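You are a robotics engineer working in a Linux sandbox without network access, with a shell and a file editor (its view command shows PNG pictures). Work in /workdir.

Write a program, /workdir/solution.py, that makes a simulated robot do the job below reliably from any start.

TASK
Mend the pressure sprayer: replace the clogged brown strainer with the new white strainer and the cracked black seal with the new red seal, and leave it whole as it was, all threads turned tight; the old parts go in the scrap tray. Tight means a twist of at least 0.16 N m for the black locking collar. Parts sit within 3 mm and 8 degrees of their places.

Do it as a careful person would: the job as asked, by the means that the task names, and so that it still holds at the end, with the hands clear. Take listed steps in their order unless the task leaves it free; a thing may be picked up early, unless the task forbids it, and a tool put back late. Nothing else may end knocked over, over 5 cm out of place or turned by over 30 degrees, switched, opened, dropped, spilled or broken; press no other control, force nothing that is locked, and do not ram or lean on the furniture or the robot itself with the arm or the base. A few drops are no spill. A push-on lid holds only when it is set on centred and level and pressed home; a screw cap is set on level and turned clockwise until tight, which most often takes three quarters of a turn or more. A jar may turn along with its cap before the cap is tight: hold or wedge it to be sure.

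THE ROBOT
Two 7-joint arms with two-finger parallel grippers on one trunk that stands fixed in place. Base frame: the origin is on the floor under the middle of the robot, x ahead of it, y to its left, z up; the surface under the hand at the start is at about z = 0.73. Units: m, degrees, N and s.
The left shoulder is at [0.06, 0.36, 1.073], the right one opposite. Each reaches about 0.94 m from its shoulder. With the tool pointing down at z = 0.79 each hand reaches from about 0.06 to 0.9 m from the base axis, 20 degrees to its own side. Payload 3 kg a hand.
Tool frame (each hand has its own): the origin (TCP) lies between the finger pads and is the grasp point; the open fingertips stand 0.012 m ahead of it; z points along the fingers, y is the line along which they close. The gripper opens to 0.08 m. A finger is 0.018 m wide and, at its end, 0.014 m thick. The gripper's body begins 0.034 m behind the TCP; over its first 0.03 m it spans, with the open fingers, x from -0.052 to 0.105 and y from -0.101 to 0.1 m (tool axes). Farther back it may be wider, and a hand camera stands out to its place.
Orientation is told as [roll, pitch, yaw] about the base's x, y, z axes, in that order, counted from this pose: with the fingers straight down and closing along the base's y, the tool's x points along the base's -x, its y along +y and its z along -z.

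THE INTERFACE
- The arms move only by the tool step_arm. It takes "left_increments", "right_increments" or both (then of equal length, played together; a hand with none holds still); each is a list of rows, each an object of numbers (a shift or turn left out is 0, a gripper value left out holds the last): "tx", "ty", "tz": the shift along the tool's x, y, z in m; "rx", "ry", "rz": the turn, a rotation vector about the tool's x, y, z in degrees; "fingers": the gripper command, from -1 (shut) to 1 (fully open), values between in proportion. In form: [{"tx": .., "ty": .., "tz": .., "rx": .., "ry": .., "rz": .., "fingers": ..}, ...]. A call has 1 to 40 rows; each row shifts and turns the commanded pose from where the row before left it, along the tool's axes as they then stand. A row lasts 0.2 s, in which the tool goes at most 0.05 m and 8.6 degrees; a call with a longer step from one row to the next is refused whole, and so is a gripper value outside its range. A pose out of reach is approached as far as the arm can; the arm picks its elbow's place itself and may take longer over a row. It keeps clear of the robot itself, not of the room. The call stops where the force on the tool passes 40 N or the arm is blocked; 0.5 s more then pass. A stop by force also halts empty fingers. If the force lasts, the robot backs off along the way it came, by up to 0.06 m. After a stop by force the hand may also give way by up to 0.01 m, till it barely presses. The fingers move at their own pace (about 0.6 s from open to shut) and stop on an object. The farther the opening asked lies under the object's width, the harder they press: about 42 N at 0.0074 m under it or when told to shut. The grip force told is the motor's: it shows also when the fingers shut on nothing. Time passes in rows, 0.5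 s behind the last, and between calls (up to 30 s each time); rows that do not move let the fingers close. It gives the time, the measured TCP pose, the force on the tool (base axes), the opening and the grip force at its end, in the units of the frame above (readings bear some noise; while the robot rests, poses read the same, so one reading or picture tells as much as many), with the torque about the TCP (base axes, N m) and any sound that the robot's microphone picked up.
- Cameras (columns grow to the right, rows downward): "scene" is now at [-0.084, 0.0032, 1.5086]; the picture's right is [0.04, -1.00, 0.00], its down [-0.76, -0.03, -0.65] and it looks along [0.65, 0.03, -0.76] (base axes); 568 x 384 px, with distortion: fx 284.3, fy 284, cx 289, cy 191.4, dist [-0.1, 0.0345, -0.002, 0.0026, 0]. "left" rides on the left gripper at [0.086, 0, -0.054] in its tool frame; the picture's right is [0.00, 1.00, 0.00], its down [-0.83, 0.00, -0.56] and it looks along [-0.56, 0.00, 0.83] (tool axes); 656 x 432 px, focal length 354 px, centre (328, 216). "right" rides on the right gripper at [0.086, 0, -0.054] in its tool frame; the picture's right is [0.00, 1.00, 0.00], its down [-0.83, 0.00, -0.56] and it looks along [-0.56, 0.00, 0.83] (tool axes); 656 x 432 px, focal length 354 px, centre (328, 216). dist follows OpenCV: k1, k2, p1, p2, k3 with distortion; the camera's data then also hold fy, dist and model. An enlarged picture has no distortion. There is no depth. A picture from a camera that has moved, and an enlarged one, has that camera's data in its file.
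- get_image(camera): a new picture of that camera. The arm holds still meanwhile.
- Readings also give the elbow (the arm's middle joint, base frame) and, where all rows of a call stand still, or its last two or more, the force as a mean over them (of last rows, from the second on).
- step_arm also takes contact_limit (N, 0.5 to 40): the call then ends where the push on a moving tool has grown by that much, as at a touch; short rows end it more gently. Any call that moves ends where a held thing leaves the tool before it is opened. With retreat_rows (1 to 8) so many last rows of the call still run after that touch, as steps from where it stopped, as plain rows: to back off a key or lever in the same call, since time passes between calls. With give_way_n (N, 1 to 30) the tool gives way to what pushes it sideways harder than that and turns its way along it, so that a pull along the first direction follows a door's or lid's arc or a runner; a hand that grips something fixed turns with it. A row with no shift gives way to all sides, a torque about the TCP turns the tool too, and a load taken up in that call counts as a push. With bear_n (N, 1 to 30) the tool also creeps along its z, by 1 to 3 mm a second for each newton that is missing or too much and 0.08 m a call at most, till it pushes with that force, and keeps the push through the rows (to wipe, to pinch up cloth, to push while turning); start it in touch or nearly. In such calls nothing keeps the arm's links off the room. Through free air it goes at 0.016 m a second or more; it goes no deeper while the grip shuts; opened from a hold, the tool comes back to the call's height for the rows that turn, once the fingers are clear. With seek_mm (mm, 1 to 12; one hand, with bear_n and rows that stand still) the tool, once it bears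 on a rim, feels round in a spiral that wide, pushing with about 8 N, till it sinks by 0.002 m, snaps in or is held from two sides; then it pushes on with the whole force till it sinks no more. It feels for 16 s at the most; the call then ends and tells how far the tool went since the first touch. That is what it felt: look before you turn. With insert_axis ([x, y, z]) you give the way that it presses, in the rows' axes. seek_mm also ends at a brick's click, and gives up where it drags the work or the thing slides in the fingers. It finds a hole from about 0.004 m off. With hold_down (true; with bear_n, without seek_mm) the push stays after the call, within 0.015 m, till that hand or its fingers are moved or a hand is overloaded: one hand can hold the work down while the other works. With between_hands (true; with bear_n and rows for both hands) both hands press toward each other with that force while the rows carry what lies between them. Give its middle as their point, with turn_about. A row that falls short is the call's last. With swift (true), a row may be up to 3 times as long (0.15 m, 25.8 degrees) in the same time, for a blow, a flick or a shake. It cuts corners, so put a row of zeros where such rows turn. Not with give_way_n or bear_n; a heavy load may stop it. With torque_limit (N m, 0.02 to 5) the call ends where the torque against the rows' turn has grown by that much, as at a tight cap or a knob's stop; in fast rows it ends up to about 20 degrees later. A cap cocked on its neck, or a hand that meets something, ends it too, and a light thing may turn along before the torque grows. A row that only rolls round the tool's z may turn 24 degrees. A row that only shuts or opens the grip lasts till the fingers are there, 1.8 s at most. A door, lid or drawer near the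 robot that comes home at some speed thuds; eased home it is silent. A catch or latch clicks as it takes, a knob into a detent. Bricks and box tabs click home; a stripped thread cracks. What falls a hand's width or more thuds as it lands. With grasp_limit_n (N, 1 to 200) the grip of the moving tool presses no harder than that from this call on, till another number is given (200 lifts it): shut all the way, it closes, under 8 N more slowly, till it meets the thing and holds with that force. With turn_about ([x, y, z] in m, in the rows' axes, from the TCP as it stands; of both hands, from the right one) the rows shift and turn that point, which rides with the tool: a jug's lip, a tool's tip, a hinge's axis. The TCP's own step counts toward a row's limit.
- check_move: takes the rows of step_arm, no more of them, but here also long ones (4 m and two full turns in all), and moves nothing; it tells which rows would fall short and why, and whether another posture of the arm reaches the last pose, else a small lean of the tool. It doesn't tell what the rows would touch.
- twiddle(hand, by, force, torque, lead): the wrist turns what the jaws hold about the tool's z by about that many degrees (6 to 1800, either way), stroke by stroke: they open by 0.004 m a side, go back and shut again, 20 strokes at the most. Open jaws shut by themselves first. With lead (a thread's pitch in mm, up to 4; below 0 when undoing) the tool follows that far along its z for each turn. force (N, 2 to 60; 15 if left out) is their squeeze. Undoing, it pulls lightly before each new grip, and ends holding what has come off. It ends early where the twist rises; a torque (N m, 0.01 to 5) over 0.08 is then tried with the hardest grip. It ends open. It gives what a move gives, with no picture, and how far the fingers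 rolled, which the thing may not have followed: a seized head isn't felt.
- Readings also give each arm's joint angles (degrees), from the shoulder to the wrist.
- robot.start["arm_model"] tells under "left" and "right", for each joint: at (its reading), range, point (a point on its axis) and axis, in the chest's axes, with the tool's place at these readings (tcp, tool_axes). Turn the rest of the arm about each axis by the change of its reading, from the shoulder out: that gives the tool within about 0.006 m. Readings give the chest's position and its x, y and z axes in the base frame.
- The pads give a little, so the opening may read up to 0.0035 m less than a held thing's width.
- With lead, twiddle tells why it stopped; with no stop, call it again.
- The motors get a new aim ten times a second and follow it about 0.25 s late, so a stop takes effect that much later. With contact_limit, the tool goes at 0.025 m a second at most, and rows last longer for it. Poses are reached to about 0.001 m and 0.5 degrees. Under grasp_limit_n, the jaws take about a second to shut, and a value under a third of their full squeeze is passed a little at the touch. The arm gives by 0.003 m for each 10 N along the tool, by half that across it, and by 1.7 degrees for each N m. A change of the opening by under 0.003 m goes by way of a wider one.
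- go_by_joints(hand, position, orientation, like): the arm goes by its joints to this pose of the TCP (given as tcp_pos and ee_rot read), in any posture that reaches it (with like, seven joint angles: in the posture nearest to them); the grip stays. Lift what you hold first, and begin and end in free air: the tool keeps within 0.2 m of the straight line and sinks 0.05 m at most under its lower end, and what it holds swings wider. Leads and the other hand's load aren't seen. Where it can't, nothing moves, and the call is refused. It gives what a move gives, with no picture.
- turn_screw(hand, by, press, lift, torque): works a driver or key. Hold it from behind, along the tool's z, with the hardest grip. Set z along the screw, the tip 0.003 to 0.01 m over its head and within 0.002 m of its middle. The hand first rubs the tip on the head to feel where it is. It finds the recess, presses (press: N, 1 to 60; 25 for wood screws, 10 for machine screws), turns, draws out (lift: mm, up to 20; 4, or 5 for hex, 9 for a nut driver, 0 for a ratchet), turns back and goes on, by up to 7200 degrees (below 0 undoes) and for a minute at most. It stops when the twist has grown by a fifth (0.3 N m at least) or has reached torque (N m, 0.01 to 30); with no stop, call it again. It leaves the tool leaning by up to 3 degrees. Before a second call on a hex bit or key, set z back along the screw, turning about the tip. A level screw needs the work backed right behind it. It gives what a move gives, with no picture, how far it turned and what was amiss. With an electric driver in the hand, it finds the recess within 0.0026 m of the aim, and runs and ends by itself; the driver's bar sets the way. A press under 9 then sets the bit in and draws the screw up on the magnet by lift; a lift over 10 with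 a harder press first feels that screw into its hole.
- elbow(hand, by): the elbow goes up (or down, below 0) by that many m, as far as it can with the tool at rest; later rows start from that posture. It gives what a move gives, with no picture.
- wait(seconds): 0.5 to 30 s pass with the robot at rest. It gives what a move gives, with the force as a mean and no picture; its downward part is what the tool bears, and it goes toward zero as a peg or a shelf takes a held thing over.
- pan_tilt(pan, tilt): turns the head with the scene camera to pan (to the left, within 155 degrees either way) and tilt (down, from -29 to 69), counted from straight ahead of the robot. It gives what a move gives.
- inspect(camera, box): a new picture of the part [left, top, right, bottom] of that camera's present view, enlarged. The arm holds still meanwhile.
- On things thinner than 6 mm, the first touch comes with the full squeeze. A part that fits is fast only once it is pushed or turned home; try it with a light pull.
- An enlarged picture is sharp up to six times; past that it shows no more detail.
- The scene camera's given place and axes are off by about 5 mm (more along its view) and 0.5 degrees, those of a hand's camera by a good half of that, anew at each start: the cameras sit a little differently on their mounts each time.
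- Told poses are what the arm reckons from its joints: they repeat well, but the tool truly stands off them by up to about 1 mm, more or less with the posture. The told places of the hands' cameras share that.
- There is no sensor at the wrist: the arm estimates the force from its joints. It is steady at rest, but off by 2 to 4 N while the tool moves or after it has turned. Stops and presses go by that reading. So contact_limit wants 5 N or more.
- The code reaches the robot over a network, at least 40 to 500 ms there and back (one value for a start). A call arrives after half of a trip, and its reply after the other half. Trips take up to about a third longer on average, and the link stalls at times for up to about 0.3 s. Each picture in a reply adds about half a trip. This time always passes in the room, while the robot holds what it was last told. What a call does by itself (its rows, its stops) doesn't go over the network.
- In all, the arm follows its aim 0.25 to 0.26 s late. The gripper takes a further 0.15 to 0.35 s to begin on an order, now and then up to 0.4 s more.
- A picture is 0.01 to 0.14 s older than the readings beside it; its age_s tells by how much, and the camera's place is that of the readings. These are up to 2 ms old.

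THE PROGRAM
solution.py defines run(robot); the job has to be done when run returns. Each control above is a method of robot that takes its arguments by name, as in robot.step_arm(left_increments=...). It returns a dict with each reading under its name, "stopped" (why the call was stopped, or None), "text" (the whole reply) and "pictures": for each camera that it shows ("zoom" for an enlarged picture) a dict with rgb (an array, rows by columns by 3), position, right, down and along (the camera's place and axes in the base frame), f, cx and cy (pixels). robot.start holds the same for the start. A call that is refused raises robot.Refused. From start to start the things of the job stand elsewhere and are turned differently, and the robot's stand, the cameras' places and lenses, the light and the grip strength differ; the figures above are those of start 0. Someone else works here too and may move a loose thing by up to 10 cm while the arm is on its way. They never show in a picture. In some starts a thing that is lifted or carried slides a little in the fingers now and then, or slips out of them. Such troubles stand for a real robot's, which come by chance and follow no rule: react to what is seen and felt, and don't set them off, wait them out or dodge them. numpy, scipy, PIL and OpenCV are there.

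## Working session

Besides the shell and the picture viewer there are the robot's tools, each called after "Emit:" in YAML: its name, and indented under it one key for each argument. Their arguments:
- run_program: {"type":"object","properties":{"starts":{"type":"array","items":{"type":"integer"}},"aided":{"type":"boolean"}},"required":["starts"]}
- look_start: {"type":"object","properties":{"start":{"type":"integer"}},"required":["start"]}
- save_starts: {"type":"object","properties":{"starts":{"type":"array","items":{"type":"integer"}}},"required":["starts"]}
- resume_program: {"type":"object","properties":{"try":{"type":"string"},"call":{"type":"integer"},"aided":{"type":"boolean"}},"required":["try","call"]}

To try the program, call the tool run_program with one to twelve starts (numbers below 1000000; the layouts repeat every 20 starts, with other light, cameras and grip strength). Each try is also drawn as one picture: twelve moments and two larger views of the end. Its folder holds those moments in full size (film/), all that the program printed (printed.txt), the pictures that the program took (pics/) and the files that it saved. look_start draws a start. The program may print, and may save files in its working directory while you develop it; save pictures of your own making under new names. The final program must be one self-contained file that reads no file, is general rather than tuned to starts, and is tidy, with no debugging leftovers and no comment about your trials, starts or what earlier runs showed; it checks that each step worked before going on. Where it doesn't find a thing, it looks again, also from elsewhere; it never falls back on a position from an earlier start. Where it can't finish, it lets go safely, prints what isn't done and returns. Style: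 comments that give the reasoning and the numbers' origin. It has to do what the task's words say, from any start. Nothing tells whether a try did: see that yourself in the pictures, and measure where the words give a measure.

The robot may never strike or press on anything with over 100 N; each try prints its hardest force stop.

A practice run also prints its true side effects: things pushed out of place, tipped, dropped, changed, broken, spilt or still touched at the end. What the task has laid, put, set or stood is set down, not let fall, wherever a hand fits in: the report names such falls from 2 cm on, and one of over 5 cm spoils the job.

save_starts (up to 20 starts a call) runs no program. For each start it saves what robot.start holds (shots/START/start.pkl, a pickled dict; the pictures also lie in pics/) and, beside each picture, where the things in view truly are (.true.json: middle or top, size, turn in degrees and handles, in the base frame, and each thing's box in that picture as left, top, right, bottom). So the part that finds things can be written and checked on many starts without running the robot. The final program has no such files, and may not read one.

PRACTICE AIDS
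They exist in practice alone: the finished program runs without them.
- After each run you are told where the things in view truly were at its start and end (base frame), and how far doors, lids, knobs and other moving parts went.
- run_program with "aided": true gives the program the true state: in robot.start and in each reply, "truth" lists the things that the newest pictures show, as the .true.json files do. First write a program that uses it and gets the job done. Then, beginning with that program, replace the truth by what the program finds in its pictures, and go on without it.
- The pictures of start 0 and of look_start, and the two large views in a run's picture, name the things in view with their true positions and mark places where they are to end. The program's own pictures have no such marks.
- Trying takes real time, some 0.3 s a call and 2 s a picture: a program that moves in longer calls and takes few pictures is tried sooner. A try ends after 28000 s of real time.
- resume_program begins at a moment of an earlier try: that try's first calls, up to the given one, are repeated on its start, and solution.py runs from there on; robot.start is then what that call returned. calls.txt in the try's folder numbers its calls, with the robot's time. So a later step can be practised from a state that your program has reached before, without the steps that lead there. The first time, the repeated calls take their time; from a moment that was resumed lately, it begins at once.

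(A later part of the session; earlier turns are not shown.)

```bash
cd /workdir && sed -n 451,900p src/f_job.py
```

```text
    def look_at_grip(self, hand):
        """A view of the held part and of what is just under it."""
        shape, held = hand.part.shape, hand.aim @ hand.grip
        view = hand.look(held.at(0.6 * shape.height - 0.015), 0.095 + 0.3 * shape.height)
        hand.check_grip(view)
        return view

    def put_down(self, hand, room, spots):
        """Set the held part down as it lay or stood, on the freest of the spots (cost, place); False if none is."""
        part = hand.part
        points = np.vstack([hand_points(round(hand.width + 14 * MM, 3)), hand.grip.to_world(part.skin)])
        poses = [hand.resting(spin(UP, turn) @ hand.aim.axes, np.zeros(3)) for turn in range(0, 360, 15)]
        options = [(cost, pose.shifted(spot), points, spot) for cost, spot in spots for pose in poses]
        choice = self.choose(hand, room, options, lambda option: not self.bench.roofed(option[1].to_world(points)))
        if not choice:
            return False
        _, pose, _, spot = choice
        self.travel(hand, pose.shifted(UP * 0.035))         # over the tray's rim, should that have been moved
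        self.look_at_grip(hand)
        if self.bench.in_tray(spot):
            hiding = self.bench.solids() + [(part.shape, hand.pose @ hand.grip)]
            fit = Fit([hand.look(spot, WHOLE)], TRAY, self.bench.tray, 2 * MM, (0, 0, 2), hiding, grade=0.6 * MM)
            if fit.count > 20 and fit.share < CHANCE:
                raise Mishap("the tray is no longer where it was")
        hand.go(hand.resting(hand.aim.axes, spot + UP * 0.03))
        if hand.feel(-UP * 0.032, limit=7) > 8 * MM:        # aimed 2 mm deep, so that it does touch
            hand.go(hand.aim.shifted(UP * 0.02))
            raise Mishap(f"something is in the way of the {part.name}")
        hand.release()
        hand.go(hand.aim.shifted(UP * 0.04), pace=CREEP)
        return True

    def set_aside(self, hand, room=None):
        """Put the held part on a free place on the board, on the hand's own side (the given room) if there is one."""
        for owner, known in ((hand, room), (self.other(hand), None)):
            middle = self.side_of_board(owner)
            spots = middle + lattice((0.15, 0.13, 0), 0.02)
            spots = spots[self.bench.on_board(spots, 0.045) & ~self.bench.in_tray(spots)]
            if self.put_down(hand, known or self.survey(hand, middle), [(0.02 * apart(s, middle), s) for s in spots]):
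                return
        raise Mishap(f"there is no room to put the {hand.part.name} down")

    def side_of_board(self, hand):
        """A place on the board where a hand clears both the tank's wand and the pump's tube."""
        return self.bench.board.to_world(np.array([-0.05, 0.235 * hand.side, 0]))

    def lower_into(self, hand, mouth, pose, others, seat, hover):
        """Lower the held part along the axis of a thing (shape `mouth` at `pose`) until its foot is at height `seat`.

        Both are measured in one picture, so what error the camera still has drops out.
        """
        part, axes = hand.part, tool_axes(hand.bearing(pose.foot))
        self.travel(hand, hand.resting(axes, pose.at(mouth.height + hover)))
        for gap in (hover, 6 * MM):
            hand.go(hand.resting(axes, pose.at(mouth.height + gap)))
            view = self.look_at_grip(hand)
            hiding = others + [(part.shape, hand.pose @ hand.grip)]
            # The rims are rings within rings, so a search can land a ring off; the expected place competes with it.
            _, found = best_match([view], mouth, [pose], lattice((6 * MM, 6 * MM, 0), MM), 0.7 * MM, hiding)
            fits = [Fit([view], mouth, guess, (MM, MM, 0.3 * MM), 0, hiding) for guess in (pose, found)]
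            fit = fits[1] if fits[1].share > fits[0].share + 0.1 else fits[0]
            if fit.share > FOUND:
                pose = fit.pose
            elif gap == hover:
                self.set_aside(hand)
                raise Mishap(f"the place for the {part.name} is not in sight")
        start = hand.resting(axes, pose.at(mouth.height + 3 * MM))
        if not self.peck(hand, start, pose.foot[2] + mouth.height + 4 * MM - seat):
            hand.go(start.shifted(UP * hover), pace=CREEP)
            raise Mishap(f"the {part.name} did not go in")
        hand.release()

    @staticmethod
    def peck(hand, start, depth):
        """Go down by `depth`; False if the part will not.

        The play is about as small as the servos' error, 0.5 mm. Where the part catches, it is
        lifted off and tried a little to one side. Fingertips that reach under its rim land first,
        a few mm early; it then sinks home by itself.
        """
        height, bottom = start.foot[2], start.foot[2] - depth
        for nudge in [0 * X] + [0.8 * MM * spin(UP, side) @ X for side in (0, 120, 240, 60, 180, 300)]:
            hand.go(Pose(at_height(start.foot + nudge, height), start.axes))
            entry = min(9 * MM, height - bottom)
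            hand.feel(-UP * entry, slow=entry)
            if not hand.stopped and hand.aim.foot[2] > bottom + MM:
                hand.feel(UP * (bottom - hand.aim.foot[2]), slow=8 * MM)
            if hand.pose.foot[2] < bottom + 10 * MM:
                return True
            height = hand.pose.foot[2] + 4 * MM
        return False


def from_top(grip):
    """Whether a part is held so nearly along its axis that the hand can fit it."""
    return angle(grip.up, -UP) < 26


# ---------------------------------------------------------------------------- the job

class Job(Handler):
    """The repair, step by step. Each step looks at how things stand first, so it can be tried again."""

    STROKE = 270                # degrees: what the last joint gives with a margin
    TIGHT = 0.45                # N m: the 0.16 asked for, and twice the reading's noise of 0.15
    DRIFT = 0.006               # N m: so much the torque reading may change with each degree that the wrist rolls

    def __init__(self, robot):
        self.old_strainer, self.new_strainer = strainer("old strainer", "brown"), strainer("new strainer", "white")
        self.old_seal, self.new_seal = seal("old seal", "black"), seal("new seal", "red")
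        self.pump, self.collar = pump(), collar()
        self.order = [self.new_strainer, self.new_seal, self.pump, self.collar]
        super().__init__(robot, [self.old_strainer, self.old_seal] + self.order)

    def steps(self):
        return [("find the sprayer", self.find_whole_sprayer),
                ("take off the collar", self.take_off_collar),
                ("take out the pump", self.take_out_pump),
                ("take out the old seal", lambda: self.take_out(self.old_seal)),
                ("take out the old strainer", lambda: self.take_out(self.old_strainer)),
                ("fit the new strainer", lambda: self.install(self.new_strainer)),
                ("fit the new seal", lambda: self.install(self.new_seal)),
                ("put back the pump", lambda: self.install(self.pump)),
                ("put back the collar", lambda: self.install(self.collar)),
                ("tighten the collar", self.tighten),
                ("see both old parts into the scrap tray", self.check_tray)]

    @property
    def main(self):
        """The hand that works at the sprayer."""
        return self.nearer_hand(self.bench.neck.foot)

    def holder(self, part):
        return next((hand for hand in (self.left, self.right) if hand.part is part), None)

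    def find_whole_sprayer(self):
        self.get_bearings()
        for part in (self.old_strainer, self.old_seal, self.pump, self.collar):
            part.pose = self.bench.seat(part)

    def hover(self, hand, top):
        """Bring the hand over the top of the sprayer; after each setback it looks from another side."""
        pose = Pose(top + UP * STANDOFF, tool_axes(hand.bearing(top) - 30 * hand.side * (self.setbacks % 4)))
        if apart(hand.aim.foot, top) < 0.01:
            hand.go(Pose(at_height(hand.aim.foot, pose.foot[2]), hand.aim.axes), pose, pace=CARRY)
        else:
            self.travel(hand, pose)

    def see_on_tank(self, hand, part, rise=0.0):
        """Look whether a part sits on the tank, well or badly; the hand stays over it."""
        bench = self.bench
        guess = bench.seat(part).shifted(UP * rise)
        top = guess.at(part.shape.height)
        self.hover(hand, top)
        view = hand.look(top - UP * 0.015, 0.11)
        others = bench.solids(part)
        seen = recognise([view], part, guess.shifted(UP * 2 * MM), (4 * MM, 4 * MM, 8 * MM), (8,), others)
        if seen:
            # One view leaves the depth open by some 2 mm; so if the proper place explains it as well, that is taken.
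            free = Fit([view], part.shape, seen, MM, 1, others, reach=MM)
            proper = Fit([view], part.shape, guess, (MM, MM, 0.2 * MM), 0, others)
            if max(free.share, proper.share) < SURE:        # the bare neck's rings pass for half a white strainer
                seen = None
            elif proper.score + proper.share > free.score + free.share - 0.18:
                seen = proper.pose
        if seen or part in bench.stack():
            part.pose = seen
        return seen is not None

    def top_of_tank(self):
        """The uppermost thing on the tank, as (shape, upright pose, what may hide it)."""
        bench, stack = self.bench, self.bench.stack()
        if not stack:
            return NECK, bench.neck, []
        shape = stack[-1].shape
        return shape, Pose(stack[-1].pose.at(shape.height) - UP * shape.height), bench.solids(stack[-1])

    def lift_off(self, hand, part):
        """Take the part that the hand has just seen on the tank straight up and off it."""
        top = part.pose.at(part.shape.height)
        pose = Pose(top - UP * (part.shape.height - part.shallow - FINGERTIP), hand.aim.axes)
        hand.open(opening(part.rim))
        hand.go(pose.shifted(UP * 0.03))
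        if hand.feel(-UP * 0.03, slow=0) > 3 * MM or not hand.shut(part.rim):
            hand.open(opening(part.rim))
            raise Mishap(f"the fingers did not close on the {part.name}")
        hand.hold(part, part.pose)
        shape, under, others = self.top_of_tank()
        hand.go(pose.shifted(UP * (under.foot[2] + shape.height + 0.025 - (pose @ hand.grip).foot[2])), pace=CREEP)
        view = self.look_at_grip(hand)
        if Fit([view], shape, under, MM, 1, others + [(part.shape, hand.pose @ hand.grip)]).share < CHANCE:
            hand.feel(pose.foot - hand.aim.foot)
            hand.release()
            raise Mishap(f"what was under the {part.name} came along with it")

    def collar_rise(self, hand):
        """How far the collar stands over its tight place, seen from between the open fingers."""
        part = self.collar
        view = hand.look(part.pose.at(0.025), 0.11)
        guess, others = Pose(part.pose.foot), self.bench.solids(part)
        _, guess = best_match([view], COLLAR, [guess], lattice((2 * MM, 2 * MM, 5 * MM), MM), 0.7 * MM, others)
        fit = Fit([view], COLLAR, guess, (MM, MM, 2 * MM), 1, others)
        if fit.share < FOUND:
            raise Mishap("the collar is not in sight")
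        part.pose = fit.pose
        return part.pose.foot[2] - self.bench.seat(part).foot[2]

    def wind_back(self, hand, way):
        """Open the fingers around the collar and roll back for a stroke; `way` is 1 to undo, -1 to tighten.

        Gives the lowest pose for the grip: the pump's knob is under the palm, which stays 2 mm over it.
        """
        knob = self.bench.seat(self.pump).at(PUMP.height)
        lowest = at_height(self.collar.pose.at(COLLAR.height), knob[2] - PALM + 2 * MM)
        above = lowest + UP * 4 * MM
        upright, back = tool_axes(hand.angles(hand.aim)[2]), tool_axes(hand.easy_yaw(above) - way * self.STROKE / 2)
        hand.open(opening(self.collar.rim))
        hand.go(Pose(at_height(above, hand.aim.foot[2]), upright), Pose(above, upright), Pose(above, back),
                pace=CREEP, roll=23)
        return Pose(lowest, hand.aim.axes)

    def turn_collar(self, hand, start, degrees, travel, **options):
        """Grip the collar and turn it, following the thread by `travel`; False if the turn was stopped."""
        hand.go(start, pace=2 * MM)
        if not hand.shut(self.collar.rim, squeeze=35):
            raise Mishap("the fingers did not close on the collar")
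        return hand.move(start.turned(spin(UP, degrees), start.foot).shifted(UP * travel), **options)

    def comes_off(self, hand):
        """Lift the gripped collar, or put it back if the tank comes along.

        The tank is too light to be felt, so its shoulder is compared from picture to picture. From
        17 mm up a collar that slips is out of the fingers before it can catch its thread again.
        """
        start, neck = hand.aim, self.bench.neck.foot
        before, rises = hand.look(neck, WHOLE), np.arange(-2, 19) * MM
        points = self.bench.board.to_world(np.vstack([lattice((0.055, 0.055, 0), MM), lattice((0.01, 0.11, 0), MM)]))
        points += UP * FIXTURES[0, 1, 2]        # the tank's shoulder, with the tops of handle and wand
        for lift in UP * np.c_[[7, 17]] * MM:
            hand.go(start.shifted(lift), pace=4 * MM)
            after, hiding = hand.look(neck, WHOLE), [(HEAD, self.collar.pose), (HEAD, self.collar.pose.shifted(lift))]
            shown = points[before.sees(points, hiding) & after.sees(points, hiding) & after.sees(points + lift, hiding)]
            was = sample(before.log, before.project(shown))
            changes = [np.std(sample(after.log, after.project(shown + UP * rise)) - was) for rise in rises]
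            if rises[np.argmin(changes)] > lift[2] / 2:
                hand.feel(-lift)
                return False
        hand.hold(self.collar, self.collar.pose.shifted(lift))
        return True

    def unscrew(self, hand):
        """Undo the collar; ends holding it, lifted clear of its thread."""
        for _ in range(10):
            start = self.wind_back(hand, 1)
            needed = (THREAD - self.collar_rise(hand)) / PITCH * 360
            degrees = np.clip(needed + 130, 90, self.STROKE)        # the height is good to a third of a turn
            limit = self.TIGHT + self.DRIFT * np.clip(needed + 40, 0, degrees)
            self.turn_collar(hand, start, degrees, PITCH * degrees / 360, roll=14, torque_limit=float(limit))
            self.collar.pose = self.collar.pose.shifted(hand.aim.foot - start.foot)
            if hand.roll_to(start) < 40:
                # A collar that has only just caught its thread jams backward; a little forward frees it.
                self.turn_collar(hand, self.wind_back(hand, -1).shifted(UP * MM), -60, -PITCH / 6, torque_limit=1.0)
            elif degrees > needed + 60 and self.comes_off(hand):
                return
        raise Trouble("the collar does not come off")

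    def has_come_off(self, part, rise=0.0):
        """Whether a part is off the tank already, as after a slip; it is then looked for when it is needed."""
        if self.see_on_tank(self.main, part, rise):
            return False
        if not part.taken:
            raise Mishap(f"the {part.name} is not seen on the tank")
        return True

    def take_off_collar(self):
        hand, room = self.main, None
        if not hand.part:
            if self.has_come_off(self.collar, THREAD / 2):
                return
            room = self.survey(hand, self.side_of_board(hand))
            self.travel(hand, Pose(self.collar.pose.at(0.09), tool_axes(hand.bearing(self.collar.pose.foot))))
            self.unscrew(hand)
            hand.go(hand.aim.shifted(UP * 0.06), pace=CREEP)        # straight up off the pump
        self.set_aside(hand, room)

    def take_out_pump(self):
        hand = self.main
        if not hand.part:
            if self.has_come_off(self.pump):
                return
            self.lift_off(hand, self.pump)
        self.lower_into(hand, STAND, self.bench.stand, [], self.bench.stand.foot[2], 0.025)

    def take_out(self, part):
        """Scrap an old part. If it falls where it cannot be had, the sprayer is mended first, which makes room."""
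        astray = part.taken and not self.holder(part) and part not in self.bench.stack()
        if not astray or self.setbacks < TRIES // 2:
            self.scrap(part)

    def scrap(self, part):
        """Take an old part off the tank, or from where it has fallen, and set it down in the tray."""
        bench, hand = self.bench, self.holder(part)
        self.find_tray()
        room = self.survey(hand or self.main, bench.tray.foot)
        may_be_on_tank = part in bench.stack() or not (part.pose or self.new_strainer.brought)
        if not hand and may_be_on_tank and self.see_on_tank(self.main, part):
            hand = self.main
            self.lift_off(hand, part)
        hand = hand or self.pick_up(part, to_fit=False)
        # The places keep a flange 7 mm off the walls. The seal goes toward one end, the strainer to the other.
        places = lattice((0.051, 0.021, 0), 0.01) + UP * TRAY_BOXES[0, 1, 2]
        wanted = X * (-0.02 if part is self.old_seal else 0.04)
        spots = [(0.05 * apart(place, wanted), bench.tray.to_world(place)) for place in places]
        if not (self.put_down(hand, room, spots) and self.is_scrapped(part)):
            raise Mishap(f"the {part.name} is not in the tray")

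    def is_scrapped(self, part):
        """Look whether an old part lies in the tray."""
        bench, seen = self.bench, None
        self.find_tray()
        if part.pose:
            view = self.main.look(part.pose.to_world(part.shape.middle), 0.16)
            seen = recognise([view], part, part.pose, (6 * MM, 6 * MM, 0), (8,), bench.solids(part))
        if not seen:
            self.find(part)
        return bench.in_tray(part.pose.to_world(part.skin)).all()

    def check_tray(self):
        for part in (self.old_seal, self.old_strainer):
            if self.holder(part) or not self.is_scrapped(part):
                self.scrap(part)

    def install(self, part):
        """Put a part on the tank, the collar on top of its thread, and see that it sits right."""
        hand, rise = self.holder(part), THREAD if part is self.collar else 0.0
        if part.brought and not hand:
            if self.see_on_tank(self.main, part, rise):
                if self.sits(part, rise):
                    return
                hand = self.main
                self.lift_off(hand, part)
            elif part is not self.order[0] and self.find(part) and part.pose.foot[2] < self.bench.neck.foot[2]:
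                self.install(self.order[self.order.index(part) - 1])       # its fall may have knocked that one off
        hand = hand or self.pick_up(part, to_fit=True)
        part.brought = True
        if not from_top(hand.grip):
            taker = self.hand_over(hand)
            if not taker:
                self.set_aside(hand)
                raise Mishap(f"the {part.name} could not be taken by its top")
            hand = taker
        # The collar hides more of what is under it, so it is measured from higher up.
        hover = 0.045 if part is self.collar else 0.025
        self.lower_into(hand, *self.top_of_tank(), self.bench.seat(part).foot[2] + rise, hover)
        if not (self.see_on_tank(hand, part, rise) and self.sits(part, rise)):
            raise Mishap(f"the {part.name} does not sit right")

    def sits(self, part, rise):
        """Whether a part was seen in its place.

        Stricter than the task: a seal on its spigot is only 2 mm high. Over a missing part it is 8 mm low, or more.
        """
        miss = part.pose.at(part.shape.height) - self.bench.seat(part).at(part.shape.height + rise)
        return np.hypot(*miss[:2]) < 3 * MM and -6 * MM < miss[2] < 1.5 * MM and angle(part.pose.up, UP) < 2.5

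    def tighten(self):
        """Screw the collar down until, at its tight height, it stops a fresh turn at once.

        Long strokes end 75 degrees short of the thread's end, as judged by the collar's height.
        The rest goes in short, slow ones, over which the torque reading has little room to drift.
        """
        hand, tight, short = self.main, False, 45
        self.hover(hand, self.collar.pose.at(COLLAR.height))
        for _ in range(14):
            lowest = self.wind_back(hand, -1)
            rise = self.collar_rise(hand)
            if tight and rise < 1.2 * MM:
                return
            degrees = float(np.clip(rise / PITCH * 360 - 75, short, self.STROKE))
            travel = np.clip(rise, 0, PITCH * degrees / 360)
            self.turn_collar(hand, lowest.shifted(UP * travel), -degrees, -travel, roll=12 if degrees > short else 4,
                             torque_limit=self.TIGHT + self.DRIFT * (degrees - short))
            tight = "torque" in hand.stopped and hand.roll_to(lowest) < 15
            self.collar.pose = self.collar.pose.shifted(-UP * travel)
        raise Trouble("the collar does not get tight")

    def attempt(self, step):
        """Do a step, again after each mishap."""
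        self.setbacks = 0
        while self.setbacks < TRIES:
            try:
                return step()
            except Mishap as mishap:
                print(f"Setback: {mishap}.")
                self.setbacks += 1
        raise Trouble(f"{TRIES} tries went wrong")

    def clear_hands(self):
        """Set down what is still held, on a free place or else by touch, and take the hands away."""
        for hand in (self.left, self.right):
            if hand.part and self.setbacks < 2:
                self.set_aside(hand)
            elif hand.part:
                spot = self.side_of_board(hand) + X * 0.05      # in reach however near the board stands
                self.travel(hand, hand.resting(tool_axes(hand.bearing(spot)), spot + UP * TALLEST))
                if hand.feel(-UP * TALLEST) > 8 * MM and not hand.stopped:
                    raise Mishap(f"the {hand.part.name} could not be lowered")
                hand.release()
            else:
                hand.open(hand.width + 6 * MM)      # the fingers may still be on the collar
            self.park(hand)


def run(robot):
    job = Job(robot)
    steps = job.steps()
    try:
        while steps:
            job.attempt(steps[0][1])
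            steps.pop(0)
        print("The sprayer is mended and the old parts are in the scrap tray.")
    except (Trouble, robot.Refused) as trouble:
        print(f"Stopped: {trouble}. Not done: {', '.join(name for name, _ in steps)}.")
    try:
        job.attempt(job.clear_hands)
    except (Trouble, robot.Refused):
        print("Not done: the hands are not clear of the work.")
```

```bash
cd /workdir && cat dev/aid.py && time ./py tools/nominal.py 2>&1 | tail -30 && ./mk
```

```text
# ---- dev helpers
import pickle, time as _time, sys as _sys
LOG=open('log.txt','w')
def fmt(x):
    if isinstance(x,np.ndarray): return '['+' '.join('%.1f'%v for v in x)+']'
    return '%.2f'%x if isinstance(x,(float,np.floating)) else str(x)
def log(*a):
    print('#%d %.0fs'%(SPY.n,SPY.t),*map(fmt,a),file=LOG,flush=True)
TRACK=[]
class Spy:
    def __init__(s,r):
        global SPY; SPY=s
        s.r=r; s.start=r.start; s.Refused=r.Refused; s.T={}; s.t=0; s.n=0; s.pic=0; s.fresh=set(); s.note(r.start); s.hook=None
    def note(s,x):
        s.fresh={t['name'] for t in x.get('truth') or []}
        for t in x.get('truth') or []:
            if 'centre' in t: s.T[t['name']]=t
        s.t=x.get('time_s',s.t); s.last=x
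        if 'left_elbow' in x: TRACK.append([s.n,s.t]+[v for h in ('left','right') for k in ('_tcp_pos','_elbow','_joint angles') for v in x[h+k]])
    def __getattr__(s,k):
        def f(**kw):
            s.n+=1
            if s.hook: kw=s.hook(k,kw) or kw
            x=getattr(s.r,k)(**kw); s.note(x)
            for p in (x.get('pictures') or {}).values(): p['seq']=s.pic; s.pic+=1
            L=[l[:130] for l in x['text'].split('\n') if l and not l.startswith(('left_','right_','time_s','chest','head pan','left joints allow','right joints allow','stops so far','every row','hardest press'))]
            if L and k not in ('inspect','get_image','wait'): log('     >',k,' | '.join(L).replace('the force on the tool changed by as much as was asked','TOUCH').split('; the commanded')[0])
            return x
        return f
NAMES={'old strainer':'brown strainer','new strainer':'white strainer','old seal':'black seal','new seal':'red seal','pump':'air pump','collar':'collar'}
def terr(part,pose):
    for n in SPY.fresh:
        if NAMES[part.name] in n and n in SPY.T: return 'err '+fmt((pose.to_world(part.shape.middle)-SPY.T[n]['centre'])/MM)+' ttilt %s'%SPY.T[n].get('tilt')
    return ''
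REC=[]
def _p(p): return None if p is None else (p.foot.copy(),p.axes.copy())
def _v(v): return dict(seq=v.seq,cam=_p(v.camera),blinds=[(_p(a),b,c) for a,b,c in v.blinds],green=v.green)
def _s(s): return next(k for k,v in globals().items() if v is s)
_vi=View.__init__
def vi(self,picture,*a,**k): _vi(self,picture,*a,**k); self.seq=picture.get('seq')
View.__init__=vi
_fi=Fit.__init__; LAST=[None]
def fi(self,views,shape,pose,shift,turn,others=(),*a,**k):
    _fi(self,views,shape,pose,shift,turn,others,*a,**k); f=_sys._getframe(1); who=f.f_code.co_name; LAST[0]=self
    if who in ('spot',): return
    REC.append(dict(who=who,n=SPY.n,views=[_v(v) for v in views],shape=_s(shape),guess=_p(pose),pose=_p(self.pose),share=self.share,score=self.score,others=[(_s(s),_p(p)) for s,p in others],
                    part=getattr(f.f_locals.get('part'),'name',None),first=_p(f.f_locals.get('guess')),truth={n:SPY.T[n] for n in SPY.fresh if n in SPY.T}))
    if who not in ('recognise','check_grip'): log('   fit r%d'%(len(REC)-1),who,_s(shape),self.share,(self.pose.foot-JOB.bench.neck.foot)/MM,'tilt',angle(self.pose.up,UP))
Fit.__init__=fi
_rec=recognise
def recognise(views,part,guess,reach,leans=(),others=(),**k):
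    n=len(REC); r=_rec(views,part,guess,reach,leans,others,**k); i=max(range(n,len(REC)),key=lambda i:REC[i]['score']); F=REC[i]; p=Pose(*F['pose'])
    log('   rec r%d'%i,_sys._getframe(1).f_code.co_name,part.name,'OK' if r else 'NO',F['share'],'sc',*[x['score'] for x in REC[n:]],'tint',float(tint_share(views,part,p,others)),(p.foot-JOB.bench.neck.foot)/MM,'tilt',angle(p.up,UP),terr(part,p)); return r
_cg=Hand.check_grip
def cg(self,*a,**k):
    g=self.grip; r=_cg(self,*a,**k); log('   grip r%d'%(len(REC)-1),self.part.name,LAST[0].share,self.grip.foot/MM,'was',g.foot/MM,'lean',np.degrees(self.grip.up[:2]),terr(self.part,self.pose@self.grip)); return r
Hand.check_grip=cg
def trace(cls,name,after=None):
    f=getattr(cls,name)
    def g(self,*a,**k):
        if not after: log(name,*[x.name for x in a if hasattr(x,'name')])
        try: r=f(self,*a,**k)
        except (Mishap,Trouble) as e:
            if not getattr(e,'seen',0): e.seen=1; log('!!!',type(e).__name__,e)
            raise
        if after: log('  ',name,*after(self,r,*a))
        return r
    setattr(cls,name,g)
for n in ('find','find_tray','pick_up','take','hand_over','put_down','lower_into','lift_off','unscrew','tighten','scrap','install','take_off_collar','take_out_pump','clear_hands','check_tray'): trace(Job,n)
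trace(Hand,'feel',lambda h,r,*a:(np.linalg.norm(a[0])/MM,'left',r/MM,'off',(h.pose.foot-h.aim.foot)/MM,'F',np.array(SPY.last[h.name+'_ft_force'])))
trace(Hand,'shut',lambda h,r,*a:(h.name,r,h.width/MM))
trace(Job,'calibrate',lambda j,r,h:(h.name,r/MM,h.mount.foot/MM))
trace(Job,'turn_collar',lambda j,r,h,s,d,t:(d,'turned',h.angles(h.pose)[2]-h.angles(s)[2],'M',SPY.last[h.name+'_wrist_torque'][2],'F',np.array(SPY.last[h.name+'_ft_force'])))
def _ch(j,r,h,room,*a):
    REC.append(dict(who='room',views=[_v(v) for v in room.views],board=_p(j.bench.board),tray=_p(j.bench.tray),leaflet=_p(j.bench.leaflet),parts=[_p(p.pose) for p in j.bench.parts],tops=np.float16(room.tops),corner=room.corner,pts=r[1].to_world(r[2]).astype('float32') if r else None))
    return ('r%d'%(len(REC)-1),h.name)+(('cost',r[0]/MM,'clear',room.clearance(r[1].to_world(r[2]))/MM,h.angles(r[1]),(r[1].foot-j.bench.board.foot)/MM,*([np.array(r[3:])/MM] if len(r)>4 else [])) if r else ('NONE',))
trace(Job,'choose',_ch)
trace(Job,'take',lambda j,r,h,p,pose,way,rad:('way',way))
_ri=Room.__init__
def ri(self,bench,views,*a,**k): _ri(self,bench,views,*a,**k); self.views=views
Room.__init__=ri
_ji=Job.__init__
def ji(self,robot):
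    global JOB; JOB=self; _ji(self,robot)
Job.__init__=ji
_run=run
def run(robot):
    spy=Spy(robot)
    if 'INJECT' in globals(): INJECT(spy)
    try: _run(spy)
    finally: log('end cpu',_time.process_time(),[l for l in spy.last['text'].split('\n') if 'hardest' in l]); pickle.dump(REC,open('rec.pkl','wb')); np.save('track.npy',np.array(TRACK))

_co=Job.comes_off
def co(self,hand):
    am=np.argmin
    def spy(x,*a,**k):
        if isinstance(x,list) and len(x)==21: log('   comes_off rise',int(am(x))-2,'min %.3f at0 %.3f at7 %.3f max %.3f'%(min(x),x[2],x[9],max(x)))
        return am(x,*a,**k)
    np.argmin=spy
    try: r=_co(self,hand)
    finally: np.argmin=am
    log('   comes_off ->',r); return r
Job.comes_off=co
 0 | r  0 T p9 c30 up 3s | r  0 T p9 c16 up 3s | l  0 T p9 c16 up 3s | l  0 T p9 c67 up 4s 
 1 | l 20 T p9 c17 up 3s | r  0 T p9 c16 up 3s | l  0 T p9 c16 up 3s | l  0 T p9 c67 up 4s 
 2 | r  0 T p9 c51 up 4s | r  0 T p9 c27 up 2s | l  0 T p9 c16 up 3s | l  0 T p9 c67 up 4s 
 3 | r  0 T p9 c40 up 4s | r  0 T p9 c18 up 2s | l  0 T p9 c16 up 3s | l  0 T p9 c67 up 4s 
 4 | l  0 T p9 c21 up 3s | r  0 T p9 c13 up 2s | l  0 T p9 c16 up 3s | l  0 T p9 c67 up 4s 
 5 | r  0 T p9 c45 up 4s | r 10 T p9 c20 up 2s | l  0 T p9 c16 up 3s | l  0 T p9 c74 up 3s 
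 6 | r  0 T p9 c53 up 3s | r  0 T p9 c18 up 3s | l  0 T p9 c16 up 3s | l  0 T p9 c67 up 4s 
 7 | -- | r  0 T p9 c16 up 3s | l  0 T p9 c16 up 3s | l  0 T p9 c67 up 4s 
 8 | l 15 T p9 c14 up 3s | r  0 T p9 c15 up 2s | l  0 T p9 c16 up 3s | l  0 T p9 c67 up 4s 
 9 | l  0 T p9 c16 up 3s | r  0 T p9 c16 up 3s | l  0 T p9 c16 up 3s | l  0 T p9 c67 up 4s 
10 | r  0 T p9 c20 up 4s | r  0 T p9 c16 up 3s | l  0 T p9 c16 up 3s | l  0 T p9 c67 up 3s 
11 | l  0 T p9 c26 up 3s | l 20 T p9 c17 up 2s | l  0 T p9 c16 up 3s | l 10 T p9 c19 up 3s 
12 | r  0 T p9 c34 up 3s | l 10 T p9 c21 up 2s | l  0 T p9 c16 up 3s | l  0 T p9 c67 up 4s 
13 | l  0 T p9 c37 up 3s | l 10 T p9 c15 up 2s | l  0 T p9 c16 up 3s | l  0 T p9 c67 up 4s 
14 | r  0 T p9 c16 up 3s | r  0 T p9 c10 up 2s | l  0 T p9 c16 up 3s | l 10 T p9 c44 up 3s 
15 | -- | l 10 T p9 c20 up 2s | l  0 T p9 c16 up 3s | l  0 T p9 c67 up 4s 
16 | r  0 T p9 c24 up 3s | r  0 T p9 c23 up 3s | l  0 T p9 c16 up 3s | l 10 T p9 c19 up 3s 
17 | r  0 T p9 c39 up 4s | r  0 T p9 c30 up 3s | l  0 T p9 c16 up 3s | l 10 T p9 c19 up 4s 
18 | l  0 T p9 c16 up 3s | r  0 T p9 c16 up 3s | l  0 T p9 c16 up 3s | l 10 T p9 c19 up 3s 
19 | l  5 T p9 c14 up 3s | r  0 T p9 c25 up 3s | l  0 T p9 c16 up 3s | l  0 T p9 c67 up 4s 
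2119 /workdir/solution.py
real	2m33.468s
user	4m33.046s
sys	0m1.869s
```

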